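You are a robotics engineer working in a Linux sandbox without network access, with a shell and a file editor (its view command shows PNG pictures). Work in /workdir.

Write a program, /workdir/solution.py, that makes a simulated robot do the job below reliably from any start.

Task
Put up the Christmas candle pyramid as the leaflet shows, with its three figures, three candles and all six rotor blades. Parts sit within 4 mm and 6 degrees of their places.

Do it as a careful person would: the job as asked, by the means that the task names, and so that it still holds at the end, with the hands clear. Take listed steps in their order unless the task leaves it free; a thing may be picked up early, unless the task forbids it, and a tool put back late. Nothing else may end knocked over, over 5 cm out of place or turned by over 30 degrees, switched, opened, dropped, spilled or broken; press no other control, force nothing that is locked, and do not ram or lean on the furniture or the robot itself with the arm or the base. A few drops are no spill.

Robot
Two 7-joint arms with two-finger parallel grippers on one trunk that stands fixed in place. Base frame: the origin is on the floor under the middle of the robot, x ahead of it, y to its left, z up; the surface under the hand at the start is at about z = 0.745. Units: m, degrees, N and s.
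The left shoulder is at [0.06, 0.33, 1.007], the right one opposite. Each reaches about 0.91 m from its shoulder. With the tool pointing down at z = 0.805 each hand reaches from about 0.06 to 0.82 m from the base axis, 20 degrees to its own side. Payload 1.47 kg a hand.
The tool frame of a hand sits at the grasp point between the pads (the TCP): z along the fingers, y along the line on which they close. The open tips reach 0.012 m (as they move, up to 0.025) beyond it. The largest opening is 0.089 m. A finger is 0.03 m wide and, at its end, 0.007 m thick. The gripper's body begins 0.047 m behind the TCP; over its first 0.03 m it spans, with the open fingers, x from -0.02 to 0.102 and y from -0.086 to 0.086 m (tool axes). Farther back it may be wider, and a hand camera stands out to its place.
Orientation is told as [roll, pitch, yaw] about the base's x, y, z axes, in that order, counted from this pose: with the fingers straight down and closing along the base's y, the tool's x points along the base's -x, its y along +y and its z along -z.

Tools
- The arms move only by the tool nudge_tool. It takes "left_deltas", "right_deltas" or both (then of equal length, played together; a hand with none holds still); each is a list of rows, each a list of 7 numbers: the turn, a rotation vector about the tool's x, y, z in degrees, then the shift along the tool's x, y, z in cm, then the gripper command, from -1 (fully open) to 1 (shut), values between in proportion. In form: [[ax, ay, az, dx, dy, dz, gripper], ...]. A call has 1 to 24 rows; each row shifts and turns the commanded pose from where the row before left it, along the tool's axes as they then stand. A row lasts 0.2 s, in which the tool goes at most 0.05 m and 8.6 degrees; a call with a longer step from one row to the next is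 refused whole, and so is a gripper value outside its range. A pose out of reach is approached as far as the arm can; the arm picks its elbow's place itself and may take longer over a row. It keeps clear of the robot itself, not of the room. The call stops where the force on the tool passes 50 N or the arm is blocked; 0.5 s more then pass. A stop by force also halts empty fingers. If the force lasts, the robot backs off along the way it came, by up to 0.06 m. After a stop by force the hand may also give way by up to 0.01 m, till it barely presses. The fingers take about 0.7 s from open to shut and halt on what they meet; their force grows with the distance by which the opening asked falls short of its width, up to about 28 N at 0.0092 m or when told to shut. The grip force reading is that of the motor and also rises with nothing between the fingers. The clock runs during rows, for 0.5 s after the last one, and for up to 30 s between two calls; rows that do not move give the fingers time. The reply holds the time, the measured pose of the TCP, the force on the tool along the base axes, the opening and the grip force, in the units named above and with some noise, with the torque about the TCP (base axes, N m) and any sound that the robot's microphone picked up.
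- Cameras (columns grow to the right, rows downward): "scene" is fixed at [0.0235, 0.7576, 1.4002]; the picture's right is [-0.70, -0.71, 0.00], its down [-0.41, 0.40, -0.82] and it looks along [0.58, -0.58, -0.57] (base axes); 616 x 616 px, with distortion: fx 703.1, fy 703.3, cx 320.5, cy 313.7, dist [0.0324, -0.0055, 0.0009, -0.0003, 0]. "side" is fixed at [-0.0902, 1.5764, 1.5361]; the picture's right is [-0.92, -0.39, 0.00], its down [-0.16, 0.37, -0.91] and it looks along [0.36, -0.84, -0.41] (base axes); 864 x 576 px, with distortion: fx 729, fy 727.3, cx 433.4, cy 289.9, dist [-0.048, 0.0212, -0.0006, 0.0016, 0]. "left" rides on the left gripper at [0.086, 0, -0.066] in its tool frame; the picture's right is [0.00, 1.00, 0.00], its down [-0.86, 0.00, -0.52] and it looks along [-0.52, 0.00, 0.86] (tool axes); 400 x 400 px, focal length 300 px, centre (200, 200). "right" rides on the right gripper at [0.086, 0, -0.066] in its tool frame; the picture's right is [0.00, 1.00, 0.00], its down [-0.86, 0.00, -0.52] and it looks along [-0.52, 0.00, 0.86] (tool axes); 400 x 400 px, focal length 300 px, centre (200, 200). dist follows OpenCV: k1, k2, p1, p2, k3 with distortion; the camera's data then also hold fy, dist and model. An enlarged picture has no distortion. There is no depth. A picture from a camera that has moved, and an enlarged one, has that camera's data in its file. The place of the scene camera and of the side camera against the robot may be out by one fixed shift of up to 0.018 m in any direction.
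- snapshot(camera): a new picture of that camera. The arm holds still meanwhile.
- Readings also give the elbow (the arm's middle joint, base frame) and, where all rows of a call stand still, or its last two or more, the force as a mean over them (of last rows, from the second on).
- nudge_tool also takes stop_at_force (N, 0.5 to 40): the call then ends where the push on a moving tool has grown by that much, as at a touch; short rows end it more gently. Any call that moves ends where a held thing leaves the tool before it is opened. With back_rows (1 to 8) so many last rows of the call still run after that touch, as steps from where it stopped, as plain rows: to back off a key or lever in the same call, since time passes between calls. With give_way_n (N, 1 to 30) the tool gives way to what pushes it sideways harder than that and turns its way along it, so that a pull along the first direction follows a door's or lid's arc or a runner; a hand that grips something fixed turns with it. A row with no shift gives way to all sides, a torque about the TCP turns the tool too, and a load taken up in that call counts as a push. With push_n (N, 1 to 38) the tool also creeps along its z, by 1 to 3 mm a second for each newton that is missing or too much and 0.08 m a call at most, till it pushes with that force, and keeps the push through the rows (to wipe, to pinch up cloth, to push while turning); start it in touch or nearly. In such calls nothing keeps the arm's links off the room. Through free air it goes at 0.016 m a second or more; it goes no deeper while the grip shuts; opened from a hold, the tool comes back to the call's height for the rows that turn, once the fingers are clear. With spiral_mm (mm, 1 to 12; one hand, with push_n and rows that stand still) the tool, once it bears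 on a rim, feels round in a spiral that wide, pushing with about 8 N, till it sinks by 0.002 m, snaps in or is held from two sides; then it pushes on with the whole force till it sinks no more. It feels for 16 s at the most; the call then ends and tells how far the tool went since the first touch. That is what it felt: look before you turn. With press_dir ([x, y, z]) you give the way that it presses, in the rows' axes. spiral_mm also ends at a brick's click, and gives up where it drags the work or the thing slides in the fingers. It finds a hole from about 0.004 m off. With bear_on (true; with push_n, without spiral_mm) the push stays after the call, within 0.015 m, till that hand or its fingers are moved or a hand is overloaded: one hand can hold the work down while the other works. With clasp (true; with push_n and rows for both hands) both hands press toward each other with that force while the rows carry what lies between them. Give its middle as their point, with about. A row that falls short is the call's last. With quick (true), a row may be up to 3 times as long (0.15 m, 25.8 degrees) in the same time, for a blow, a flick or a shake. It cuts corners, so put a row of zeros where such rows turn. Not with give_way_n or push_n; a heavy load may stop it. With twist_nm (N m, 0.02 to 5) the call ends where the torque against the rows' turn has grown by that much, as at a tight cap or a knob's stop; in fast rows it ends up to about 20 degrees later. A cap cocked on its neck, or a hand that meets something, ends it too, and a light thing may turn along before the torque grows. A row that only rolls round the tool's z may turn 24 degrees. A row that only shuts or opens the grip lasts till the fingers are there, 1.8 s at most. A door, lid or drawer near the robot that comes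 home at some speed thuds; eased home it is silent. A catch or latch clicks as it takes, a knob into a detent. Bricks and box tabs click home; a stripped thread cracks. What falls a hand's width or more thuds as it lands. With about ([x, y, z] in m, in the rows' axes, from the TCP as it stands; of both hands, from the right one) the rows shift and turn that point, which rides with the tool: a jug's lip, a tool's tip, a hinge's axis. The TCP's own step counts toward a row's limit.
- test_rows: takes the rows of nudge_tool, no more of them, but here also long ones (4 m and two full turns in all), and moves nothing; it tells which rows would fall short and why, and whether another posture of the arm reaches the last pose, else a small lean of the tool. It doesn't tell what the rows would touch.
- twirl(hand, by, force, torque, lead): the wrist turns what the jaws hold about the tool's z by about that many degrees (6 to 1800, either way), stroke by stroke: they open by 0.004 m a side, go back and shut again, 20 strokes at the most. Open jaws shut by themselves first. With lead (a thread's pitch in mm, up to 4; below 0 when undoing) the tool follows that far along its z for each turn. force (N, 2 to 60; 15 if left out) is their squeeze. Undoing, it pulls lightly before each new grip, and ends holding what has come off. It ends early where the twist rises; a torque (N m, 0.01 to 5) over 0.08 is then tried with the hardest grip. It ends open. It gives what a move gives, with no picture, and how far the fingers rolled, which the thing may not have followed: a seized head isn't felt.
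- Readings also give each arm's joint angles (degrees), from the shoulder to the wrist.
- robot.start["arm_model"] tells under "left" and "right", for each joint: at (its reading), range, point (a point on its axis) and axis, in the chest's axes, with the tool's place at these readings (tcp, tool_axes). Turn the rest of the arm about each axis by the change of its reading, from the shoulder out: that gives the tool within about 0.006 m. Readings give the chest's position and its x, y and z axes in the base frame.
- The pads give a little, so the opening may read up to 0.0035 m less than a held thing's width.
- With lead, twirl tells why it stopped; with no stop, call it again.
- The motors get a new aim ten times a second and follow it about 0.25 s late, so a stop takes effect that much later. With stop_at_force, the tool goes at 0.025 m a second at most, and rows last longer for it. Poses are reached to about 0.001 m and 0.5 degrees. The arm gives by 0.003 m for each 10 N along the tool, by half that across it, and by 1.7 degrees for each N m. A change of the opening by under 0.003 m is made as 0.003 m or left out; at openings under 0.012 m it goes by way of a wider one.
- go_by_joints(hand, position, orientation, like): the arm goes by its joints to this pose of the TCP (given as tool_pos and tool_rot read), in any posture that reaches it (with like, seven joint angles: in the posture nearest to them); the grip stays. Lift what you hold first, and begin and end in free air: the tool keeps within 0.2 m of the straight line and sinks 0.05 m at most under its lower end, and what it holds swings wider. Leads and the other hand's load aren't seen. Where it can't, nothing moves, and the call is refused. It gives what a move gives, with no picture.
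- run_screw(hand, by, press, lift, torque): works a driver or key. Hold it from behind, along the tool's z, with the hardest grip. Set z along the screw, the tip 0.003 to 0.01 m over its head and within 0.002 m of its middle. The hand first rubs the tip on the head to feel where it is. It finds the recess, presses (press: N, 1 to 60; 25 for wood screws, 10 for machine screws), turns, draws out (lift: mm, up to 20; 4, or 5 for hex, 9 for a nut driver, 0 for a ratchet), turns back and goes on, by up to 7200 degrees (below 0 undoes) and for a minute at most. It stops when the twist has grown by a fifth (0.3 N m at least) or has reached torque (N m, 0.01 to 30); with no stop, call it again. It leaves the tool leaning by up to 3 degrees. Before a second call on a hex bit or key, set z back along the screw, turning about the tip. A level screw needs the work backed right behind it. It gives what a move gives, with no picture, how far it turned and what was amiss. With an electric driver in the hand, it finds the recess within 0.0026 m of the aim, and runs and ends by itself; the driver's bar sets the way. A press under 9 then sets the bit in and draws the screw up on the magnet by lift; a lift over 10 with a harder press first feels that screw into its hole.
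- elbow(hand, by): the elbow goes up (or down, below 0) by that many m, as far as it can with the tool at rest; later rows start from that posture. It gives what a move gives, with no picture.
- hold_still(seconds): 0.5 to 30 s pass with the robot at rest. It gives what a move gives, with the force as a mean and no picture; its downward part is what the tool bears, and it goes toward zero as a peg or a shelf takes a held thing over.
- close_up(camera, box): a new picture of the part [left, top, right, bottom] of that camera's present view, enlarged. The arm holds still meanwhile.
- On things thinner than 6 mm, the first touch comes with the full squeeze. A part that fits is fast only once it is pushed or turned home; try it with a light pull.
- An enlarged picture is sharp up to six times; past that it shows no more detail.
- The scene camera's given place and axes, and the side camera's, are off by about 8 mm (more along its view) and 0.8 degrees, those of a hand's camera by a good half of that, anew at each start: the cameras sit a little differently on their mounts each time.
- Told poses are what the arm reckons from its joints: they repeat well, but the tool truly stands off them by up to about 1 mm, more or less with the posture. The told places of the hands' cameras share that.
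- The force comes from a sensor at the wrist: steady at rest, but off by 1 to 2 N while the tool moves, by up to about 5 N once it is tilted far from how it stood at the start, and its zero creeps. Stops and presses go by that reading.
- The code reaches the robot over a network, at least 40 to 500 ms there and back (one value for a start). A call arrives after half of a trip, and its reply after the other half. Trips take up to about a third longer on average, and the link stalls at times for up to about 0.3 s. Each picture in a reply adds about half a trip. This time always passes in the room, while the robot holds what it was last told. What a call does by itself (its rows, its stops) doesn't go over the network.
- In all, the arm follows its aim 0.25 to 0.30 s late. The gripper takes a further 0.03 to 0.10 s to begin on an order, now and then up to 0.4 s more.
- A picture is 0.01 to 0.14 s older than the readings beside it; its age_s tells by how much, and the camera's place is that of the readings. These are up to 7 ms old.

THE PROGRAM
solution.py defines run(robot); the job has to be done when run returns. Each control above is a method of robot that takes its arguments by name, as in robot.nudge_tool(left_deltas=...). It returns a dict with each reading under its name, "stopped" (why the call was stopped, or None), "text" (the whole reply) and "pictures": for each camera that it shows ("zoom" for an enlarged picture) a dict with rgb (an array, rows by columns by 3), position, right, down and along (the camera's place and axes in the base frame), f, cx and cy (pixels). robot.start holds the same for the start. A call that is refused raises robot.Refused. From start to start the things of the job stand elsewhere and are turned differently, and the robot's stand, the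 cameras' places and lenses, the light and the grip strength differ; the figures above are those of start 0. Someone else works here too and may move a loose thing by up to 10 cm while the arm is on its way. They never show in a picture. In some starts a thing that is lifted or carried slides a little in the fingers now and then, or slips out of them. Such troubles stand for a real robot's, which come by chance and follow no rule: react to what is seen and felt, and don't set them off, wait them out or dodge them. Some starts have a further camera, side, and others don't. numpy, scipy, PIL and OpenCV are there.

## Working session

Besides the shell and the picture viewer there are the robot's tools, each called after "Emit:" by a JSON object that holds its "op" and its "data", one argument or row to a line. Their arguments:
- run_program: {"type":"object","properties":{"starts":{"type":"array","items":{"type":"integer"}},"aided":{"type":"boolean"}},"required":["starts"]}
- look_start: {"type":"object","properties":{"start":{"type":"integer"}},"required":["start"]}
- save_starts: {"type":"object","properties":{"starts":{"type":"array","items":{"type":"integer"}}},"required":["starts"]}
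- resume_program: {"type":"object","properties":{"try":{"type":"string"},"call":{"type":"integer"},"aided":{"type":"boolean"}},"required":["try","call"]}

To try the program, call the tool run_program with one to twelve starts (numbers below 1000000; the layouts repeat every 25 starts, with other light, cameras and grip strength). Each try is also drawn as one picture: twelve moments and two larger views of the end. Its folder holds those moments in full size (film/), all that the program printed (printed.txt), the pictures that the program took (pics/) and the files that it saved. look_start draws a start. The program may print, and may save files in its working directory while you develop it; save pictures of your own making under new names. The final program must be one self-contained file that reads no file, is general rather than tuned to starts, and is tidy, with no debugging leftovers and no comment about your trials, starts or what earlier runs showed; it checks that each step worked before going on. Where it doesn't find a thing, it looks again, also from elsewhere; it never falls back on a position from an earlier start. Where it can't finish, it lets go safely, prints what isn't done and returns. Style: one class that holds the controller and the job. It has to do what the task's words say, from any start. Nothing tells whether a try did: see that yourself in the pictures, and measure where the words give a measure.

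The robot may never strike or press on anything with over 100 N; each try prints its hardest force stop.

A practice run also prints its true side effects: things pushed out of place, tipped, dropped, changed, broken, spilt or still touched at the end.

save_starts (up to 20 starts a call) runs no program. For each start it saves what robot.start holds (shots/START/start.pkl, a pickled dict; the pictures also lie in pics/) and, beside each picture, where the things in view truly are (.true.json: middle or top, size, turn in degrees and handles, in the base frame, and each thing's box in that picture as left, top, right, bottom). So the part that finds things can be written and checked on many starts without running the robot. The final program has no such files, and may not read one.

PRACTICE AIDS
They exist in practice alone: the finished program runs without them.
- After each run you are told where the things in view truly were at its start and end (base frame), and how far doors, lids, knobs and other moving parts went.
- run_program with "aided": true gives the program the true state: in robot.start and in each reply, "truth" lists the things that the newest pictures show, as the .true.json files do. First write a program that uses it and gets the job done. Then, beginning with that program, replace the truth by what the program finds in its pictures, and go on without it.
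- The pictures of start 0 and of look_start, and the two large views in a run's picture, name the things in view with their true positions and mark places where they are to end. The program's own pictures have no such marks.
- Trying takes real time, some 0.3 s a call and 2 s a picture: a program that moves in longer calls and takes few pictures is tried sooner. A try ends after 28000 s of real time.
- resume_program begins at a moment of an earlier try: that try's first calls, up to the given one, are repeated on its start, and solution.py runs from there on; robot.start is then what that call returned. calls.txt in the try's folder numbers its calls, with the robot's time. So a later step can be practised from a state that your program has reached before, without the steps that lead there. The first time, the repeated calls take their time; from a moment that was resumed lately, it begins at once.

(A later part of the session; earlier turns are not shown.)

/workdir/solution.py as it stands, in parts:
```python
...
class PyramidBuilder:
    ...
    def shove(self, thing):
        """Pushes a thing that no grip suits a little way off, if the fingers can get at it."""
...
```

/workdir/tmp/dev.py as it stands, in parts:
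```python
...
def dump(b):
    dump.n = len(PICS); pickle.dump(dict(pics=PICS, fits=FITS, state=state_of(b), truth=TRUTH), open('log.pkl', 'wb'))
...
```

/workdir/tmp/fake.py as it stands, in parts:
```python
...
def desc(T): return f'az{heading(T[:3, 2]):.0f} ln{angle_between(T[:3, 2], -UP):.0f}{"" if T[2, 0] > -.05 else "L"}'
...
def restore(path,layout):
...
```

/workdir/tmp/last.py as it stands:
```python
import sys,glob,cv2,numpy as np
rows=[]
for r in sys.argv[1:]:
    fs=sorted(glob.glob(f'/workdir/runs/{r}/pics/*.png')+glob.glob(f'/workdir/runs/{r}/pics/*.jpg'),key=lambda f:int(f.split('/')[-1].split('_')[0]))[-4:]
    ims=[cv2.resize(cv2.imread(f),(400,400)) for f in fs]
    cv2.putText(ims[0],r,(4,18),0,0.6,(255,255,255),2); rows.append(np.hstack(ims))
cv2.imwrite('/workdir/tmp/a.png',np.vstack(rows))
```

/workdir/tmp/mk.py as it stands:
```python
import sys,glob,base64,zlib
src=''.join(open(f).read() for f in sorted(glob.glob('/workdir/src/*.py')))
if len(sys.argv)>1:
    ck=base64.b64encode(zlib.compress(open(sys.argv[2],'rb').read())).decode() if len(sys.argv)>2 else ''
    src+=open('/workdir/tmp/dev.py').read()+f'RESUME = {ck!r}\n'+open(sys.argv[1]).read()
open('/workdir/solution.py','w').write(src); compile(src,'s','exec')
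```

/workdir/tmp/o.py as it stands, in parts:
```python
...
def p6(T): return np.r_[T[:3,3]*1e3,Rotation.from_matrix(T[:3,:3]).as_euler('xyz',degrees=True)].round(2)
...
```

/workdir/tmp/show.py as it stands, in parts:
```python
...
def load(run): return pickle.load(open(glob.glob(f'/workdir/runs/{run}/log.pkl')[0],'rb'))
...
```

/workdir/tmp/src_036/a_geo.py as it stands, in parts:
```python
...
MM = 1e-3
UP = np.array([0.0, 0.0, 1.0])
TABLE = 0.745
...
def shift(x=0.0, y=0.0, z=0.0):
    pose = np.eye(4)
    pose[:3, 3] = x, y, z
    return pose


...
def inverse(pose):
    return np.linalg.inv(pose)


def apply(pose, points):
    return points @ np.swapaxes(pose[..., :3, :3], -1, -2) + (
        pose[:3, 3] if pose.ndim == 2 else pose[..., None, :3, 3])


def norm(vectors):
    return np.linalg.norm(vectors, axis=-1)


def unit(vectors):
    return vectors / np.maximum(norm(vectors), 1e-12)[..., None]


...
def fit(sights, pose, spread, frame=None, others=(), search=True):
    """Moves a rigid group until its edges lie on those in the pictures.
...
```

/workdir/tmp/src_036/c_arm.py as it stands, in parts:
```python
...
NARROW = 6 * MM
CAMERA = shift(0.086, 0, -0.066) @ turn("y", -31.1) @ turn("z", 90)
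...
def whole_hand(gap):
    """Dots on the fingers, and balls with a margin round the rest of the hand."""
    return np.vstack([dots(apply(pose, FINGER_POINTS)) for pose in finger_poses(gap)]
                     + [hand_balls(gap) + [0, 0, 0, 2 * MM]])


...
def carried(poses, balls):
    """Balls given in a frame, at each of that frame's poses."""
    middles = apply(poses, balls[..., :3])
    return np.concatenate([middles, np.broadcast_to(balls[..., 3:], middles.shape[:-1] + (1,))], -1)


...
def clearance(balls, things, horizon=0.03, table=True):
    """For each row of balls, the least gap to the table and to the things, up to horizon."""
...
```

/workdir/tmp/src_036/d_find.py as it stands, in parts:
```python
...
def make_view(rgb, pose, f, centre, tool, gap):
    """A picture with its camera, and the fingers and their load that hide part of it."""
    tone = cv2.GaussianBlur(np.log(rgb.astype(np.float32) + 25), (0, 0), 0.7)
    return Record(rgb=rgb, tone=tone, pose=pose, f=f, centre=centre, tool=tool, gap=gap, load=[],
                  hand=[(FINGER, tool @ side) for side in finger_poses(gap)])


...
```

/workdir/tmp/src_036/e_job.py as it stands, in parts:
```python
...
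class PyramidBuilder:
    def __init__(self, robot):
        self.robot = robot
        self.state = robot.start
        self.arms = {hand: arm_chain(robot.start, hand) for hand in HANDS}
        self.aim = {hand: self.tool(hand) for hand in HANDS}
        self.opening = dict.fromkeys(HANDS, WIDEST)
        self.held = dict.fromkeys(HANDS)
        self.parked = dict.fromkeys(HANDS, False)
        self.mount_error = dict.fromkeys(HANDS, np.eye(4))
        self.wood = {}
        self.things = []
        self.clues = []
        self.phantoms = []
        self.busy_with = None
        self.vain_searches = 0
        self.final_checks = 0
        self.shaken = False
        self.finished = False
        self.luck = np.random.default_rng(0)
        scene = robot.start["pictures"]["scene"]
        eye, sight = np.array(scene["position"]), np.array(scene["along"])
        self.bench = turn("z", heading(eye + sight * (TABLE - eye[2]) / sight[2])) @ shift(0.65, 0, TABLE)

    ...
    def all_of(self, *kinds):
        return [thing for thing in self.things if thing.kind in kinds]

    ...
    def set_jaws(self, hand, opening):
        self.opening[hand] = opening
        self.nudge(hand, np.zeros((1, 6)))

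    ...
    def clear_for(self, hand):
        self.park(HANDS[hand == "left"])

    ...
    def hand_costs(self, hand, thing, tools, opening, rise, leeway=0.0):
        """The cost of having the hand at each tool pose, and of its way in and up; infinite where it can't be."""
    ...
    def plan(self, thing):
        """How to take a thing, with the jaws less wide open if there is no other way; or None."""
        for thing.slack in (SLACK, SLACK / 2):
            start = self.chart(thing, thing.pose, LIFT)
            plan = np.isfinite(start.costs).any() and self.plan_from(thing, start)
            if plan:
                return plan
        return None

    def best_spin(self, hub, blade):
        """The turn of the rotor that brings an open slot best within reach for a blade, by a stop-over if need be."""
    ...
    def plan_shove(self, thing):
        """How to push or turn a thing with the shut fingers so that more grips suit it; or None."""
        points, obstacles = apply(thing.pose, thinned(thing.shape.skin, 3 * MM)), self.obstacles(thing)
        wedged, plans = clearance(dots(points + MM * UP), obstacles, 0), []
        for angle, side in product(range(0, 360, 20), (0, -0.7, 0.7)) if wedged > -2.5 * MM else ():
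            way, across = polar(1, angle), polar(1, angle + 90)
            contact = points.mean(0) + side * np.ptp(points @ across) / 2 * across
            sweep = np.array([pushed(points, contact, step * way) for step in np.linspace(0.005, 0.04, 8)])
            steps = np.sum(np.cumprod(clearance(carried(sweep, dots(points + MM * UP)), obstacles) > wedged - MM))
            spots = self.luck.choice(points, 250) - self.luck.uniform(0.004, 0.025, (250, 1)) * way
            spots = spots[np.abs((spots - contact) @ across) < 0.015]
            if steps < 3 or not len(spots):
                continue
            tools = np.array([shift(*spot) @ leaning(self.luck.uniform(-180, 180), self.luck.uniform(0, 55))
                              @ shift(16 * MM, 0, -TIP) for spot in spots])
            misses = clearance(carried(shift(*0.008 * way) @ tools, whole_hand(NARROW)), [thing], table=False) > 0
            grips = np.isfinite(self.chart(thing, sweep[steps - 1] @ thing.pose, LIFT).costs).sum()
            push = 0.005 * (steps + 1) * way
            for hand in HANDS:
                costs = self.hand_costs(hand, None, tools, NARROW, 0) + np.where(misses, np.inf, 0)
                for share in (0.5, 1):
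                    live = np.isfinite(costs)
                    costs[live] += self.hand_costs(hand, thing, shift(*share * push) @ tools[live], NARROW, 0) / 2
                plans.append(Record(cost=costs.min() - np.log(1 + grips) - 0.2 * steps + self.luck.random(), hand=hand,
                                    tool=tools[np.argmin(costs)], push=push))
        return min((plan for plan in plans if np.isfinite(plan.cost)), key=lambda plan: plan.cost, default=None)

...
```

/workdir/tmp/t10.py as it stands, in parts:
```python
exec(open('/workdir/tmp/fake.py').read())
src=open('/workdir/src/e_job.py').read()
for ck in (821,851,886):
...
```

```bash
cd /workdir && grep -E "TAKE blade|SHOVE|SETBACK" runs/031_start67/trace.txt | cut -c1-200; echo; grep -E "TAKE blade|SHOVE|SETBACK" runs/032_start92/trace.txt | cut -c1-200; tail -2 runs/031_start67/printed.txt runs/032_start92/printed.txt; echo; grep -h "SHOVE" runs/03*/trace.txt | cut -c1-220 | head -30; echo; grep -n -B7 -A1 "snapshot" runs/042_start117/calls.txt | head -0; awk '{printf "%s:%.1f%s ", $1, $2-p, substr($4,1,1); p=$2} NR>=1400{exit}' runs/042_start117/calls.txt | tr ' ' '\n' | tail -n +1215 | tr '\n' ' '
```

```text
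[302 665s c140] SETBACK in place : the candle did not go in
[620 1232s c200] TAKE blade 807.2 -104.3 751.6 -63.0 -2.3 -107.6 right cost 6.7 w13 s4 az76 lean43 STOP 753.0 27.9 758.4 -32.0 10.0 -90.0
[630 1248s c201] SETBACK in move : the right arm found no free way
[630 1254s c206] TAKE blade 809.8 -303.2 762.6 -31.9 8.2 -172.9 right cost 2.4 w9 s4 az61 lean39 
[659 1319s c219] TAKE blade 607.6 -319.4 763.0 -33.9 11.9 -73.1 right cost 2.8 w9 s4 az-136 lean35 
[696 1405s c236] TAKE blade 681.2 -239.8 766.5 -3.0 2.7 -89.8 right cost 3.5 w9 s4 az93 lean48 
[726 1472s c247] TAKE blade 615.9 -118.1 766.2 -1.6 2.3 -90.0 right cost 3.5 w9 s4 az92 lean47 
[761 1555s c263] TAKE blade 681.6 -118.1 766.2 -2.8 2.6 -89.9 left cost 4.9 w9 s4 az-94 lean33 
[778 1597s c269] SETBACK in take : the fingers met something on their way to the blade
[779 1602s c273] TAKE blade 684.2 -116.4 765.4 0.0 1.9 -90.1 left cost 4.9 w9 s4 az-90 lean33 
[788 1618s c273] SETBACK in take : the fingers met something on their way to the blade
[789 1623s c277] TAKE blade 684.0 -116.7 764.0 -1.0 1.3 -89.9 left cost 6.3 w9 s4 az-91 lean34 
[834 1739s c302] SHOVE blade 807.3 -103.5 751.2 -66.1 -3.0 -106.4 ('right', np.float64(0.4), '800.9 -89.9 775.9 180.0 -47.8 28.8', 'az29 lean48', array([ -8., -44.,   0.]))
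[840 1756s c302] SETBACK in fetch : no grip suited the blade as it lay
[865 1810s c317] SHOVE blade 804.5 -146.1 750.0 -77.6 -6.5 -106.2 ('right', np.float64(1.1), '776.3 -170.0 786.9 180.0 -46.4 66.8', 'az67 lean46', array([ 42., -15.,   0.]))
[876 1831s c317] SETBACK in fetch : no grip suited the blade as it lay
[900 1875s c330] SHOVE blade 808.5 -148.0 750.5 -73.3 -4.6 -108.0 ('right', np.float64(0.9), '772.3 -189.3 794.1 180.0 -20.3 41.2', 'az41 lean20', array([45.,  0.,  0.]))
[908 1889s c330] SETBACK in fetch : no grip suited the blade as it lay
[932 1942s c347] SHOVE blade 808.1 -147.6 751.8 -63.6 -1.9 -106.0 ('right', np.float64(0.1), '809.8 -254.6 776.8 180.0 -32.6 66.2', 'az66 lean33', array([-6., 34.,  0.]))
[942 1965s c347] SETBACK in fetch : no grip suited the blade as it lay
[966 2020s c364] SHOVE blade 844.6 -147.6 751.6 -62.2 -1.5 -129.4 ('right', np.float64(-1.6), '790.3 -170.5 788.6 180.0 -38.0 -32.3', 'az-32 lean38', array([ 23., -39.,   0.]))
[972 2037s c364] SETBACK in fetch : no grip suited the blade as it lay
[984 2062s c374] TAKE blade 844.1 -146.7 752.2 -49.9 3.0 -120.8 right cost 5.4 w13 s4 az40 lean30 STOP 722.8 14.4 758.4 -32.0 10.0 -45.0
[1008 2112s c378] TAKE blade 722.7 14.5 756.7 -32.0 9.9 -45.1 right cost 5.7 w13 s4 az97 lean44 STOP 722.8 14.4 758.4 -32.0 10.0 -45.0
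[1025 2143s c381] TAKE blade 722.8 14.7 756.6 -31.8 9.9 -45.1 right cost 5.7 w13 s4 az97 lean44 STOP 722.8 14.4 758.4 -32.0 10.0 -45.0
[1052 2198s c395] SHOVE blade 720.2 12.9 755.5 -33.4 7.9 -44.5 ('right', np.float64(-1.7), '746.7 -39.5 780.7 180.0 -23.7 32.7', 'az33 lean24', array([34., 29.,  0.]))
[1063 2224s c397] SETBACK in fetch : no grip suited the blade as it lay

[554 1053s c207] TAKE blade 808.0 -103.8 751.6 -63.5 -2.1 -107.7 right cost 11.9 w13 s4 az76 lean43 STOP 599.5 -62.3 758.4 -32.0 10.0 180.0
[564 1072s c209] SETBACK in move : the right arm found no free way
[564 1078s c215] TAKE blade 810.9 -303.2 762.2 -33.0 8.1 -173.1 right cost 3.0 w9 s4 az50 lean46 
[598 1151s c229] TAKE blade 608.4 -319.3 762.4 -33.7 11.7 -73.0 right cost 2.8 w9 s4 az-136 lean34 
[631 1224s c244] TAKE blade 616.3 -117.7 765.2 -1.9 2.2 -89.9 right cost 3.7 w9 s4 az92 lean47 
[663 1295s c260] TAKE blade 682.6 -118.0 765.4 -1.2 2.2 -90.1 left cost 4.0 w9 s4 az-92 lean33 
[702 1387s c276] TAKE blade 682.1 -239.6 765.8 -2.4 2.2 -89.9 right cost 4.8 w9 s4 az-93 lean33 
[759 1518s c299] SETBACK in fetch : no grip suited the blade as it lay
[774 1561s c311] TAKE blade 807.0 -103.8 752.7 -63.8 -2.2 -106.9 right cost 16.1 w13 s4 az76 lean53 STOP 719.2 -284.2 764.4 -32.0 10.0 180.0
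[799 1610s c315] TAKE blade 719.3 -283.8 761.0 -32.1 10.0 179.8 right cost 5.7 w9 s4 az32 lean54 

[834 1739s c302] SHOVE blade 807.3 -103.5 751.2 -66.1 -3.0 -106.4 ('right', np.float64(0.4), '800.9 -89.9 775.9 180.0 -47.8 28.8', 'az29 lean48', array([ -8., -44.,   0.]))
[865 1810s c317] SHOVE blade 804.5 -146.1 750.0 -77.6 -6.5 -106.2 ('right', np.float64(1.1), '776.3 -170.0 786.9 180.0 -46.4 66.8', 'az67 lean46', array([ 42., -15.,   0.]))
[900 1875s c330] SHOVE blade 808.5 -148.0 750.5 -73.3 -4.6 -108.0 ('right', np.float64(0.9), '772.3 -189.3 794.1 180.0 -20.3 41.2', 'az41 lean20', array([45.,  0.,  0.]))
[932 1942s c347] SHOVE blade 808.1 -147.6 751.8 -63.6 -1.9 -106.0 ('right', np.float64(0.1), '809.8 -254.6 776.8 180.0 -32.6 66.2', 'az66 lean33', array([-6., 34.,  0.]))
[966 2020s c364] SHOVE blade 844.6 -147.6 751.6 -62.2 -1.5 -129.4 ('right', np.float64(-1.6), '790.3 -170.5 788.6 180.0 -38.0 -32.3', 'az-32 lean38', array([ 23., -39.,   0.]))
[1052 2198s c395] SHOVE blade 720.2 12.9 755.5 -33.4 7.9 -44.5 ('right', np.float64(-1.7), '746.7 -39.5 780.7 180.0 -23.7 32.7', 'az33 lean24', array([34., 29.,  0.]))

1215:0.1s 1216:3.7n 1217:1.6n 1218:3.8n 1219:3.7n 1220:0.8n 1221:2.7n 1222:0.8n 1223:2.0g 1224:2.0g 1225:1.8g 1226:1.9g 1227:0.0s 1228:2.0g 1229:1.8g 1230:0.1s 1231:1.9g 1232:1.8g 1233:0.1s 1234:11.2n 1235:2.1g 1236:2.0g 1237:2.1g 1238:1.9g 1239:0.1s 1240:1.4g 1241:1.9g 1242:1.9g 1243:2.1g 1244:1.8g 1245:0.9g 1246:0.1s 1247:3.6n 1248:1.8g 1249:1.8g 1250:1.7g 1251:3.6n 1252:2.7n 1253:0.8n 1254:2.4n 1255:0.9n 1256:1.5g 1257:1.4g 1258:0.2s 1259:1.9g 1260:1.8g 1261:0.1s 1262:1.9g 1263:1.8g 1264:0.1s 1265:11.9n 1266:2.1g 1267:1.9g 1268:1.9g 1269:2.0g 1270:0.1s 1271:1.2g 1272:1.9g 1273:1.9g 1274:1.9g 1275:1.9g 1276:0.8g 1277:0.2s 1278:4.4n 1279:2.6n 1280:3.6n 1281:2.1n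 1282:0.9n 1283:2.6n 1284:0.9n 1285:1.7g 1286:1.7g 1287:1.7g 1288:0.1s 1289:1.9g 1290:1.8g 1291:0.1s 1292:2.0g 1293:1.8g 1294:0.1s 1295:12.6n 1296:2.1g 1297:1.9g 1298:2.0g 1299:1.9g 1300:0.1s 1301:1.2g 1302:1.9g 1303:1.9g 1304:1.9g 1305:1.9g 1306:0.9g 1307:0.1s 1308:4.1n 1309:1.8n 1310:3.7n 1311:2.5n 1312:0.8n 1313:2.6n 1314:0.9n 1315:1.9g 1316:1.9g 1317:1.9g 1318:0.1s 1319:1.9g 1320:1.8g 1321:0.1s 1322:1.9g 1323:1.9g 1324:0.1s 1325:5.7n 1326:2.1g 1327:1.9g 1328:1.9g 1329:1.9g 1330:0.1s 1331:1.2g 1332:1.9g 1333:1.9g 1334:1.9g 1335:1.9g 1336:0.9g 1337:0.1s 1338:3.6n 1339:1.7n 1340:3.6n 1341:2.0n 1342:0.9n 1343:2.6n 1344:0.9n 1345:1.3g 1346:1.8g 1347:1.8g 1348:1.9g 1349:1.8g 1350:0.1s 1351:2.0g 1352:1.8g 1353:0.1s 1354:1.9g 1355:1.8g 1356:0.1s 1357:9.3n 1358:2.0g 1359:1.9g 1360:2.0g 1361:1.9g 1362:0.1s 1363:1.2g 1364:1.9g 1365:1.9g 1366:1.8g 1367:1.9g 1368:0.9g 1369:0.1s 1370:6.8n 1371:2.1g 1372:1.9g 1373:0.9g 1374:3.7n 1375:2.6n 1376:0.8n 1377:2.5n 1378:0.8n 1379:1.7g 1380:1.6g 1381:0.1s 1382:2.0g 1383:1.8g 1384:0.1s 1385:1.9g 1386:1.8g 1387:0.1s 1388:14.3n 1389:2.1g 1390:1.9g 1391:1.9g 1392:2.0g 1393:0.0s 1394:1.3g 1395:1.9g 1396:1.8g 1397:2.0g 1398:1.8g 1399:0.9g 1400:0.1s tail: option used in invalid context -- 2
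```

```bash
cd /workdir && cat > tmp/s1.py <<'E'
exec(open('tmp/fake.py').read())
def P6(v):
    T=shift(*np.array(v[:3])*MM); T[:3,:3]=Rotation.from_euler('xyz',v[3:],degrees=True).as_matrix(); return T
def scene():
    r,b=restore('runs/031_start67/ck821.pkl',17); b.phantoms=[]
    t=[t for t in b.all_of('blade') if not t.parent][0]; return r,b,t
def view117(i):
    d=json.load(open(f'runs/042_start117/pics/{i}_right.json')); T=shift(*d['position']); T[:3,:3]=Rotation.from_matrix(np.transpose([d['right'],d['down'],d['along']])).as_matrix()
    return make_view(cv2.imread(f'runs/042_start117/pics/{i}_right.png')[...,::-1].copy(),T,d['f'],np.array([d['cx'],d['cy']])-.5,T@inverse(CAMERA),NARROW)
def bite(t,p):
    out=0
    for rise in range(0,14):
        if min(clearance(carried(shift(*(s*p.push+rise*MM*UP))@p.tool,whole_hand(NARROW)),[t],table=False) for s in np.linspace(0,1,12))<0: out=rise
    return out
if __name__=='__main__':
    r,b,t=scene(); tr=b.all_of('blade tray')[0]; print(p6(t.pose),p6(tr.pose),[p6(x.pose) for x in b.all_of('leaflet')])
    poses=[]
    for ids,g in (((845,850),[807.3,-103.5,751.2,-66,-3,-106]),((1024,1031),[812,-110,751,-60,0,-104]),((1303,1310),[812,-135,752,-50,3,-98]),((1557,1564),[812,-150,753,-45,5,-95]),((1836,1843),[795,-180,757,-35,9,-85])):
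        vs=[view117(i) for i in ids]
        for v in vs:
            e,s=fit([(v,tr.shape,tr.pose)],np.eye(4),(4,4,.3,.1,.1,.7),tr.pose); v.pose=inverse(e)@v.pose
        res=max((fit([(v,t.shape,np.eye(4)) for v in vs],shift(dx*MM,dy*MM,0)@P6(g),(4,4,2,6,4,6)) for dx in (-8,0) for dy in (-12,0,12)),key=lambda x:x[1])
        t.pose=res[0]; poses.append(t.pose); pts=apply(t.pose,t.shape.skin)
        print(ids,round(res[1],2),p6(t.pose),'z range',(pts[:,2].min()-TABLE)*1e3//1,(pts[:,2].max()-TABLE)*1e3//1,flush=True)
        t0=time.time(); p=b.plan_shove(t)
        print('   ',p and (round(p.cost,1),(p.push*1e3).round(),desc(p.tool),'low',round((carried(p.tool,whole_hand(NARROW))[:,2].min()-TABLE)*1e3,1),'bite',bite(t,p)),f'{time.time()-t0:.0f}s',flush=True)
    pickle.dump(poses,open('tmp/poses117.pkl','wb'))
E
python3 tmp/s1.py
```

```text
[ 808.07 -104.18  751.98  -67.37   -3.16 -106.88] [ 649.88 -226.11  745.01    0.12   -0.07   -0.11] [array([881.32,  38.88, 747.2 ,  -0.  ,   0.08,  -3.88])]
(845, 850) 0.69 [ 799.86 -106.25  750.65  -72.01   -4.94 -105.98] z range -1.0 28.0
    (np.float64(0.3), array([23., 39.,  0.]), 'az10 ln14', 'low', np.float64(17.2), 'bite', 4) 3s
(1024, 1031) 0.68 [ 797.33 -107.51  751.87  -60.44   -3.45 -100.43] z range -1.0 25.0
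    (np.float64(-3.1), array([ 18., -30.,   0.]), 'az0 ln35', 'low', np.float64(15.3), 'bite', 1) 4s
(1303, 1310) 0.78 [ 797.61 -140.53  749.44  -54.17    0.77  -96.16] z range -4.0 15.0
    None 0s
(1557, 1564) 0.69 [ 794.27 -144.17  754.93  -50.33    5.32  -90.57] z range -3.0 20.0
    (np.float64(-3.3), array([  8., -44.,   0.]), 'az23 ln45', 'low', np.float64(9.4), 'bite', 10) 5s
(1836, 1843) 0.73 [ 794.14 -184.34  753.52  -32.61    8.23  -83.93] z range -3.0 20.0
    (np.float64(-4.3), array([45.,  0.,  0.]), 'az38 ln29', 'low', np.float64(12.6), 'bite', 5) 2s
```

```bash
cd /workdir && python3 - <<'E'
p='src/e_job.py'; s=open(p).read()
def sub(a,b):
    global s
    assert s.count(a)==1,a
    s=s.replace(a,b)
sub("        self.phantoms = []\n        self.busy_with","        self.phantoms = []\n        self.shoves = []\n        self.busy_with")
sub("""            spots = self.luck.choice(points, 250) - self.luck.uniform(0.004, 0.025, (250, 1)) * way
            spots = spots[np.abs((spots - contact) @ across) < 0.015]
""","""            spots = self.luck.choice(points, 400) - self.luck.uniform((0.004, 0), (0.025, 0.008), (400, 2)) @ [way, UP]
            spots = spots[(np.abs((spots - contact) @ across) < 0.015) & (spots[:, 2] > TABLE + MM)]
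""")
sub("""            misses = clearance(carried(shift(*0.008 * way) @ tools, whole_hand(NARROW)), [thing], table=False) > 0
""","""            # Fingers that only graze a thing's top ride over it: they should meet it even if they were higher.
            bites = sum(clearance(carried(shift(*MM * (8 * way + rise * UP)) @ tools, whole_hand(NARROW)), [thing],
                                  table=False) < 0 for rise in (0, 3, 6))
            repeats = sum(norm(contact - old.contact) < 0.02 and way @ unit(old.push) > 0.7 for old in self.shoves)
""")
sub("""                costs = self.hand_costs(hand, None, tools, NARROW, 0) + np.where(misses, np.inf, 0)
""","""                costs = self.hand_costs(hand, None, tools, NARROW, 0) + np.array([np.inf, 4, 2, 0])[bites] + 3 * repeats
""")
sub("""                                    tool=tools[np.argmin(costs)], push=push))
""","""                                    tool=tools[np.argmin(costs)], contact=contact, push=push))
""")
sub("""        if plan:
            self.clear_for(plan.hand)
            self.set_jaws(plan.hand, NARROW)
""","""        if plan:
            self.shoves.append(plan)
            self.clear_for(plan.hand)
            self.set_jaws(plan.hand, NARROW)
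""")
open(p,'w').write(s)
E
awk 'length>120' src/e_job.py
cat > tmp/s2.py <<'E'
exec(open('tmp/s1.py').read().split("if __name__")[0])
r,b,t=scene()
poses=[t.pose,P6([804.5,-146.1,750.0,-77.6,-6.5,-106.2]),P6([808.5,-148.0,750.5,-73.3,-4.6,-108.0])]+pickle.load(open('tmp/poses117.pkl','rb'))
for P in poses[int(sys.argv[1])::2]:
    t.pose=P; b.shoves=[]; print(p6(P))
    for i in range(4):
        t0=time.time(); p=b.plan_shove(t)
        print('   ',p and (float(round(p.cost,1)),(p.push[:2]*1e3).round(),'at',(apply(inverse(P),p.contact)*1e3).round(),desc(p.tool),'low',float(round((carried(p.tool,whole_hand(NARROW))[:,2].min()-TABLE)*1e3,1)),'bite',bite(t,p)),f'{time.time()-t0:.0f}s',flush=True)
        if p: b.shoves.append(p)
E
(OMP_NUM_THREADS=1 python3 tmp/s2.py 0 > tmp/o1.txt 2>&1 & OMP_NUM_THREADS=1 python3 tmp/s2.py 1 > tmp/o2.txt 2>&1; wait); cat tmp/o1.txt tmp/o2.txt
```

```text
[ 808.07 -104.18  751.98  -67.37   -3.16 -106.88]
    (-1.0, array([ -8., -44.]), 'at', array([51., -0.,  4.]), 'az-15 ln42', 'low', 6.6, 'bite', 8) 7s
    (0.1, array([42., 15.]), 'at', array([ 24.,  -9., -14.]), 'az73 ln49', 'low', 14.2, 'bite', 3) 7s
    (0.9, array([23., 39.]), 'at', array([51., -0.,  4.]), 'az-25 ln14', 'low', 11.2, 'bite', 9) 7s
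    (0.6, array([ 13., -22.]), 'at', array([30.,  6., 23.]), 'az10 ln24', 'low', 8.3, 'bite', 6) 8s
[ 808.5 -148.   750.5  -73.3   -4.6 -108. ]
    (0.3, array([ 34., -29.]), 'at', array([51., -0.,  4.]), 'az58 ln30', 'low', 13.4, 'bite', 7) 7s
    (0.8, array([42., 15.]), 'at', array([51., -0.,  4.]), 'az46 ln35', 'low', 21.1, 'bite', 6) 6s
    (1.1, array([ 33., -12.]), 'at', array([86.,  2.,  2.]), 'az53 ln26', 'low', 17.5, 'bite', 8) 7s
    (1.3, array([ 8., 44.]), 'at', array([51., -0.,  4.]), 'az9 ln24', 'low', 12.8, 'bite', 12) 6s
[ 797.33 -107.51  751.87  -60.44   -3.45 -100.43]
    (-0.5, array([ 6., 34.]), 'at', array([51., -7., -7.]), 'az16 ln49', 'low', 14.3, 'bite', 5) 5s
    (-0.6, array([ 42., -15.]), 'at', array([16.,  1., 10.]), 'az2 ln27', 'low', 11.5, 'bite', 5) 5s
    (1.6, array([45.,  0.]), 'at', array([51., -0.,  4.]), 'az39 ln33', 'low', 11.1, 'bite', 8) 5s
    (0.3, array([  5., -30.]), 'at', array([45.,  8., 20.]), 'az19 ln38', 'low', 9.9, 'bite', 6) 5s
[ 794.27 -144.17  754.93  -50.33    5.32  -90.57]
    (-3.5, array([  8., -44.]), 'at', array([48.,  9., 15.]), 'az6 ln33', 'low', 10.8, 'bite', 9) 5s
    (-1.4, array([ 42., -15.]), 'at', array([18., 10., 11.]), 'az-28 ln37', 'low', 12.2, 'bite', 4) 5s
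    (-0.9, array([34., 29.]), 'at', array([ 26., -12., -14.]), 'az62 ln52', 'low', 13.6, 'bite', 5) 5s
    (0.4, array([  8., -44.]), 'at', array([51., -0.,  4.]), 'az-4 ln27', 'low', 9.6, 'bite', 10) 6s
[ 804.5 -146.1  750.   -77.6   -6.5 -106.2]
    (0.6, array([ 42., -15.]), 'at', array([51., -0.,  4.]), 'az42 ln45', 'low', 19.3, 'bite', 6) 7s
    (1.9, array([23., -9.]), 'at', array([86.,  3.,  1.]), 'az77 ln45', 'low', 17.7, 'bite', 11) 7s
    (2.7, array([34., 29.]), 'at', array([51., -0.,  4.]), 'az-32 ln31', 'low', 22.1, 'bite', 8) 5s
    (1.8, array([ 15., -13.]), 'at', array([21., -1., 18.]), 'az-1 ln37', 'low', 9.1, 'bite', 8) 6s
[ 799.86 -106.25  750.65  -72.01   -4.94 -105.98]
    (0.6, array([ 42., -15.]), 'at', array([51., -0.,  4.]), 'az9 ln48', 'low', 15.7, 'bite', 7) 3s
    (-0.5, array([23., 39.]), 'at', array([56.,  6., 21.]), 'az-2 ln23', 'low', 14.4, 'bite', 6) 4s
    (3.7, array([23., 39.]), 'at', array([56.,  6., 21.]), 'az-42 ln37', 'low', 14.8, 'bite', 9) 3s
    (4.3, array([45.,  0.]), 'at', array([51., -0.,  4.]), 'az31 ln39', 'low', 16.1, 'bite', 8) 5s
[ 797.61 -140.53  749.44  -54.17    0.77  -96.16]
    None 0s
    None 0s
    None 0s
    None 0s
[ 794.14 -184.34  753.52  -32.61    8.23  -83.93]
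    (-2.1, array([ 15., -26.]), 'at', array([43., 17., 14.]), 'az35 ln28', 'low', 16.0, 'bite', 3) 3s
    (-4.1, array([  8., -44.]), 'at', array([51., -0.,  4.]), 'az-2 ln27', 'low', 8.1, 'bite', 8) 3s
    (-2.3, array([45.,  0.]), 'at', array([16.,  6.,  2.]), 'az-39 ln37', 'low', 14.9, 'bite', 4) 3s
    (-1.0, array([23., 39.]), 'at', array([51., -0.,  4.]), 'az20 ln38', 'low', 10.3, 'bite', 4) 3s
```

```bash
cd /workdir && python3 tmp/mk.py && diff tmp/final_036.py solution.py; md5sum solution.py; awk 'length>120' solution.py | wc -l; python3 -m pyflakes solution.py 2>&1 | head; ls runs | tail -3
cat > tmp/s3.py <<'E'
exec(open('tmp/s1.py').read().split("if __name__")[0])
r,b,t=scene(); b.shove(t); print('shoves noted',len(b.shoves),'calls',r.n,'clues',len(b.clues))
E
python3 tmp/s3.py; rm -rf tmp/src_043; cp -r src tmp/src_043; cp solution.py tmp/final_043.py
```

```text
1010a1011
>         self.shoves = []
1767,1768c1768,1769
<             spots = self.luck.choice(points, 250) - self.luck.uniform(0.004, 0.025, (250, 1)) * way
<             spots = spots[np.abs((spots - contact) @ across) < 0.015]
---
>             spots = self.luck.choice(points, 400) - self.luck.uniform((0.004, 0), (0.025, 0.008), (400, 2)) @ [way, UP]
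>             spots = spots[(np.abs((spots - contact) @ across) < 0.015) & (spots[:, 2] > TABLE + MM)]
1773c1774,1777
<             misses = clearance(carried(shift(*0.008 * way) @ tools, whole_hand(NARROW)), [thing], table=False) > 0
---
>             # Fingers that only graze a thing's top ride over it: they should meet it even if they were higher.
>             bites = sum(clearance(carried(shift(*MM * (8 * way + rise * UP)) @ tools, whole_hand(NARROW)), [thing],
>                                   table=False) < 0 for rise in (0, 3, 6))
>             repeats = sum(norm(contact - old.contact) < 0.02 and way @ unit(old.push) > 0.7 for old in self.shoves)
1777c1781
<                 costs = self.hand_costs(hand, None, tools, NARROW, 0) + np.where(misses, np.inf, 0)
---
>                 costs = self.hand_costs(hand, None, tools, NARROW, 0) + np.array([np.inf, 4, 2, 0])[bites] + 3 * repeats
1782c1786
<                                     tool=tools[np.argmin(costs)], push=push))
---
>                                     tool=tools[np.argmin(costs)], contact=contact, push=push))
1873a1878
>             self.shoves.append(plan)
1194b8ee425f8228231a94850e401a67  solution.py
0
python3.13: No module named pyflakes
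042_start117
042_start118
042_start119
shoves noted 1 calls 832 clues 1
```

Emit:
{"op": "run_program", "data": {
  "starts": [142,167,120,121],
  "aided": false
}}

```text
start 142: the program ran to its end; ended at 1583 s after 907 calls; force stops 0; side effects: none; picture: runs/043_start142/film.png
truly, at the start (base frame, m): pyramid plinth middle [0.603, 0.069, 0.76], turned 176.0 degrees; turntable middle [0.673, 0.251, 0.768], turned -88.0 degrees; wooden snowman middle [0.533, -0.102, 0.781], turned 62.0 degrees; wooden fir middle [0.546, -0.246, 0.782], turned -90.0 degrees; wooden fir middle [0.546, -0.328, 0.782], turned -90.0 degrees; slim red candle middle [0.575, -0.11, 0.778], turned -144.0 degrees; turned pillar middle [0.758, 0.417, 0.815], turned -88.0 degrees; slim red candle middle [0.546, -0.204, 0.778], turned -90.0 degrees; turned pillar middle [0.761, 0.357, 0.815], turned -88.0 degrees; slim red candle middle [0.755, -0.364, 0.772], turned 175.0 degrees; turned pillar middle [0.763, 0.297, 0.815], turned -88.0 degrees; pyramid shaft middle [0.766, 0.237, 0.812], turned -88.0 degrees; three-armed yoke middle [0.614, 0.369, 0.755], turned -88.0 degrees; rotor hub middle [0.562, 0.234, 0.774], turned -61.0 degrees; rotor blade middle [0.796, -0.147, 0.755], turned -107.0 degrees; rotor blade middle [0.765, -0.31, 0.758], turned -173.0 degrees
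truly, at the end (base frame, m): pyramid plinth middle [0.603, 0.069, 0.76], turned 176.0 degrees; turntable middle [0.604, 0.069, 0.78], turned -94.0 degrees; wooden snowman middle [0.572, 0.071, 0.795], turned -96.0 degrees; wooden fir middle [0.622, 0.095, 0.796], turned -138.0 degrees; wooden fir middle [0.618, 0.04, 0.796], turned -34.0 degrees; slim red candle middle [0.667, 0.026, 0.79], turned -75.0 degrees; turned pillar middle [0.663, 0.098, 0.814], turned -94.0 degrees; slim red candle middle [0.534, 0.035, 0.79], turned -95.0 degrees; turned pillar middle [0.598, 0.003, 0.813], turned -94.0 degrees; slim red candle middle [0.609, 0.145, 0.79], turned -144.0 degrees; turned pillar middle [0.548, 0.106, 0.814], turned -94.0 degrees; pyramid shaft middle [0.604, 0.069, 0.838], turned -44.0 degrees; three-armed yoke middle [0.618, 0.075, 0.87], turned -64.0 degrees; rotor hub middle [0.604, 0.069, 0.912], turned 8.0 degrees; rotor blade middle [0.54, 0.06, 0.903], turned -172.0 degrees; rotor blade middle [0.58, 0.01, 0.903], turned -112.0 degrees
Setback: the blade did not go in.
Setback: the blade can't be set in with this grip.
Setback: the blade can't be set in with this grip.
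The pyramid is up.

start 167: the program ran to its end; ended at 1272 s after 830 calls; force stops 0; side effects: none; picture: runs/043_start167/film.png
truly, at the start (base frame, m): pyramid plinth middle [0.603, 0.069, 0.76], turned 176.0 degrees; turntable middle [0.673, 0.251, 0.768], turned -88.0 degrees; wooden snowman middle [0.533, -0.102, 0.781], turned 62.0 degrees; wooden fir middle [0.546, -0.246, 0.782], turned -90.0 degrees; wooden fir middle [0.546, -0.328, 0.782], turned -90.0 degrees; slim red candle middle [0.575, -0.11, 0.778], turned -144.0 degrees; turned pillar middle [0.758, 0.417, 0.815], turned -88.0 degrees; slim red candle middle [0.546, -0.205, 0.778], turned -90.0 degrees; turned pillar middle [0.761, 0.357, 0.815], turned -88.0 degrees; slim red candle middle [0.755, -0.364, 0.772], turned 175.0 degrees; turned pillar middle [0.763, 0.297, 0.815], turned -88.0 degrees; pyramid shaft middle [0.766, 0.237, 0.812], turned -88.0 degrees; three-armed yoke middle [0.614, 0.369, 0.755], turned -88.0 degrees; rotor hub middle [0.563, 0.233, 0.774], turned -61.0 degrees; rotor blade middle [0.796, -0.148, 0.755], turned -107.0 degrees; rotor blade middle [0.765, -0.31, 0.758], turned -173.0 degrees
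truly, at the end (base frame, m): pyramid plinth middle [0.603, 0.069, 0.76], turned 176.0 degrees; turntable middle [0.604, 0.069, 0.78], turned -95.0 degrees; wooden snowman middle [0.571, 0.072, 0.795], turned 82.0 degrees; wooden fir middle [0.622, 0.095, 0.796], turned -140.0 degrees; wooden fir middle [0.617, 0.04, 0.796], turned -110.0 degrees; slim red candle middle [0.609, 0.146, 0.79], turned -24.0 degrees; turned pillar middle [0.598, 0.003, 0.814], turned -94.0 degrees; slim red candle middle [0.667, 0.026, 0.79], turned -79.0 degrees; turned pillar middle [0.662, 0.098, 0.814], turned -94.0 degrees; slim red candle middle [0.534, 0.036, 0.79], turned 177.0 degrees; turned pillar middle [0.548, 0.106, 0.813], turned -94.0 degrees; pyramid shaft middle [0.603, 0.069, 0.838], turned -91.0 degrees; three-armed yoke middle [0.618, 0.076, 0.87], turned -64.0 degrees; rotor hub middle [0.603, 0.069, 0.912], turned -45.0 degrees; rotor blade middle [0.587, 0.007, 0.903], turned -105.0 degrees; rotor blade middle [0.541, 0.052, 0.903], turned -165.0 degrees
The pyramid is up.

start 120: the program ran to its end; ended at 1682 s after 989 calls; force stops 0; side effects: none; picture: runs/043_start120/film.png
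truly, at the start (base frame, m): pyramid plinth middle [0.607, 0.101, 0.76], turned -84.0 degrees; turntable middle [0.611, 0.302, 0.768], turned -88.0 degrees; wooden snowman middle [0.578, -0.035, 0.774], turned -20.0 degrees; wooden fir middle [0.496, -0.196, 0.782], turned -90.0 degrees; wooden fir middle [0.496, -0.278, 0.782], turned -90.0 degrees; slim red candle middle [0.523, -0.091, 0.778], turned 36.0 degrees; turned pillar middle [0.696, 0.468, 0.815], turned -88.0 degrees; slim red candle middle [0.496, -0.155, 0.778], turned -90.0 degrees; turned pillar middle [0.699, 0.408, 0.815], turned -88.0 degrees; slim red candle middle [0.496, -0.237, 0.778], turned -90.0 degrees; turned pillar middle [0.701, 0.348, 0.815], turned -88.0 degrees; pyramid shaft middle [0.703, 0.288, 0.812], turned -88.0 degrees; three-armed yoke middle [0.553, 0.42, 0.755], turned -88.0 degrees; rotor hub middle [0.515, 0.291, 0.774], turned -88.0 degrees; rotor blade middle [0.698, -0.113, 0.767], turned -90.0 degrees; rotor blade middle [0.761, -0.048, 0.752], turned 90.0 degrees
truly, at the end (base frame, m): pyramid plinth middle [0.608, 0.101, 0.76], turned -84.0 degrees; turntable middle [0.608, 0.101, 0.78], turned -110.0 degrees; wooden snowman middle [0.614, 0.069, 0.795], turned -15.0 degrees; wooden fir middle [0.632, 0.121, 0.796], turned -156.0 degrees; wooden fir middle [0.578, 0.112, 0.796], turned -169.0 degrees; slim red candle middle [0.639, 0.171, 0.79], turned -31.0 degrees; turned pillar middle [0.673, 0.107, 0.813], turned -99.0 degrees; slim red candle middle [0.653, 0.038, 0.79], turned -159.0 degrees; turned pillar middle [0.581, 0.041, 0.814], turned -84.0 degrees; slim red candle middle [0.531, 0.092, 0.79], turned -101.0 degrees; turned pillar middle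 [0.569, 0.154, 0.813], turned -83.0 degrees; pyramid shaft middle [0.608, 0.1, 0.838], turned -68.0 degrees; three-armed yoke middle [0.624, 0.102, 0.87], turned -84.0 degrees; rotor hub middle [0.608, 0.1, 0.912], turned -125.0 degrees; rotor blade middle [0.544, 0.106, 0.903], turned 175.0 degrees; rotor blade middle [0.672, 0.095, 0.904], turned -5.0 degrees
Setback: the fir did not go in.
Setback: the fir can't be made out in the fingers.
Setback: the fir can't be made out in the fingers.
Setback: the fir is not where it was.
The pyramid is up.

start 121: the program ran to its end; ended at 1436 s after 916 calls; force stops 0; side effects: none; picture: runs/043_start121/film.png
truly, at the start (base frame, m): pyramid plinth middle [0.654, 0.168, 0.76], turned -85.0 degrees; turntable middle [0.608, 0.353, 0.768], turned -90.0 degrees; wooden snowman middle [0.496, -0.063, 0.781], turned -90.0 degrees; wooden fir middle [0.496, -0.146, 0.782], turned -90.0 degrees; wooden fir middle [0.496, -0.228, 0.782], turned -90.0 degrees; slim red candle middle [0.453, -0.081, 0.772], turned 161.0 degrees; turned pillar middle [0.7, 0.515, 0.815], turned -90.0 degrees; slim red candle middle [0.51, 0.013, 0.772], turned 16.0 degrees; turned pillar middle [0.7, 0.455, 0.815], turned -90.0 degrees; slim red candle middle [0.496, -0.187, 0.778], turned -90.0 degrees; turned pillar middle [0.7, 0.395, 0.815], turned -90.0 degrees; pyramid shaft middle [0.7, 0.335, 0.812], turned -90.0 degrees; three-armed yoke middle [0.555, 0.473, 0.755], turned -90.0 degrees; rotor hub middle [0.512, 0.345, 0.774], turned -90.0 degrees; rotor blade middle [0.759, -0.019, 0.756], turned -136.0 degrees; rotor blade middle [0.713, -0.237, 0.757], turned -109.0 degrees
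truly, at the end (base frame, m): pyramid plinth middle [0.655, 0.168, 0.76], turned -84.0 degrees; turntable middle [0.654, 0.169, 0.78], turned -77.0 degrees; wooden snowman middle [0.664, 0.199, 0.795], turned -77.0 degrees; wooden fir middle [0.624, 0.162, 0.796], turned 11.0 degrees; wooden fir middle [0.676, 0.145, 0.796], turned -61.0 degrees; slim red candle middle [0.686, 0.239, 0.79], turned 160.0 degrees; turned pillar middle [0.72, 0.175, 0.814], turned -115.0 degrees; slim red candle middle [0.578, 0.161, 0.79], turned 11.0 degrees; turned pillar middle [0.627, 0.108, 0.814], turned -84.0 degrees; slim red candle middle [0.699, 0.106, 0.79], turned -84.0 degrees; turned pillar middle [0.616, 0.222, 0.814], turned -85.0 degrees; pyramid shaft middle [0.654, 0.169, 0.838], turned -45.0 degrees; three-armed yoke middle [0.671, 0.169, 0.87], turned -84.0 degrees; rotor hub middle [0.654, 0.169, 0.912], turned -82.0 degrees; rotor blade middle [0.713, 0.144, 0.903], turned -22.0 degrees; rotor blade middle [0.646, 0.232, 0.904], turned 98.0 degrees
Setback: the turntable can't be made out in the fingers.
Setback: the right arm found no free way.
The pyramid is up.
```

```bash
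cd /workdir && md5sum solution.py tmp/final_043.py runs/043_start142/solution.py && python3 tmp/last.py 043_start142 043_start167 043_start120 043_start121 && grep -c "no grip suited" runs/043_*/printed.txt; for r in runs/03[789]_* runs/04[123]_*; do echo "$(basename $r): $(grep -c 'did not go in' $r/printed.txt) missed, $(grep -c slipped $r/printed.txt) slipped, $(grep -c 'did not close' $r/printed.txt) bad grasp, $(grep -c 'no grip suited' $r/printed.txt) no grip, $(grep -c 'not where it should' $r/printed.txt) gone | $(tail -n1 $r/printed.txt)"; done
```

```text
1194b8ee425f8228231a94850e401a67  solution.py
1194b8ee425f8228231a94850e401a67  tmp/final_043.py
1194b8ee425f8228231a94850e401a67  runs/043_start142/solution.py
runs/043_start120/printed.txt:0
runs/043_start121/printed.txt:0
runs/043_start142/printed.txt:0
runs/043_start167/printed.txt:0
037_start100: 0 missed, 0 slipped, 0 bad grasp, 0 no grip, 0 gone | The pyramid is up.
037_start101: 2 missed, 0 slipped, 0 bad grasp, 0 no grip, 0 gone | The pyramid is up.
037_start102: 3 missed, 0 slipped, 0 bad grasp, 0 no grip, 0 gone | The pyramid is up.
037_start103: 3 missed, 0 slipped, 0 bad grasp, 0 no grip, 0 gone | The pyramid is up.
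038_start104: 1 missed, 0 slipped, 0 bad grasp, 0 no grip, 0 gone | The pyramid is up.
038_start105: 0 missed, 0 slipped, 0 bad grasp, 0 no grip, 0 gone | The pyramid is up.
038_start106: 0 missed, 0 slipped, 0 bad grasp, 0 no grip, 0 gone | The pyramid is up.
038_start107: 2 missed, 0 slipped, 0 bad grasp, 0 no grip, 0 gone | The pyramid is up.
039_start108: 0 missed, 0 slipped, 0 bad grasp, 7 no grip, 1 gone | The pyramid is up.
039_start109: 1 missed, 0 slipped, 0 bad grasp, 0 no grip, 0 gone | The pyramid is up.
039_start110: 0 missed, 1 slipped, 0 bad grasp, 0 no grip, 0 gone | The pyramid is up.
039_start111: 0 missed, 0 slipped, 0 bad grasp, 0 no grip, 0 gone | The pyramid is up.
041_start112: 0 missed, 1 slipped, 2 bad grasp, 0 no grip, 0 gone | The pyramid is up.
041_start113: 2 missed, 0 slipped, 0 bad grasp, 0 no grip, 0 gone | The pyramid is up.
041_start114: 1 missed, 0 slipped, 0 bad grasp, 1 no grip, 0 gone | The pyramid is up.
041_start115: 0 missed, 0 slipped, 0 bad grasp, 0 no grip, 0 gone | The pyramid is up.
042_start116: 0 missed, 0 slipped, 0 bad grasp, 0 no grip, 0 gone | The pyramid is up.
042_start117: 0 missed, 0 slipped, 1 bad grasp, 30 no grip, 0 gone | Not done: 1 x blade
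042_start118: 1 missed, 0 slipped, 0 bad grasp, 0 no grip, 0 gone | The pyramid is up.
042_start119: 2 missed, 0 slipped, 0 bad grasp, 0 no grip, 0 gone | The pyramid is up.
043_start120: 1 missed, 0 slipped, 0 bad grasp, 0 no grip, 0 gone | The pyramid is up.
043_start121: 0 missed, 0 slipped, 0 bad grasp, 0 no grip, 0 gone | The pyramid is up.
043_start142: 1 missed, 0 slipped, 0 bad grasp, 0 no grip, 0 gone | The pyramid is up.
043_start167: 0 missed, 0 slipped, 0 bad grasp, 0 no grip, 0 gone | The pyramid is up.
```

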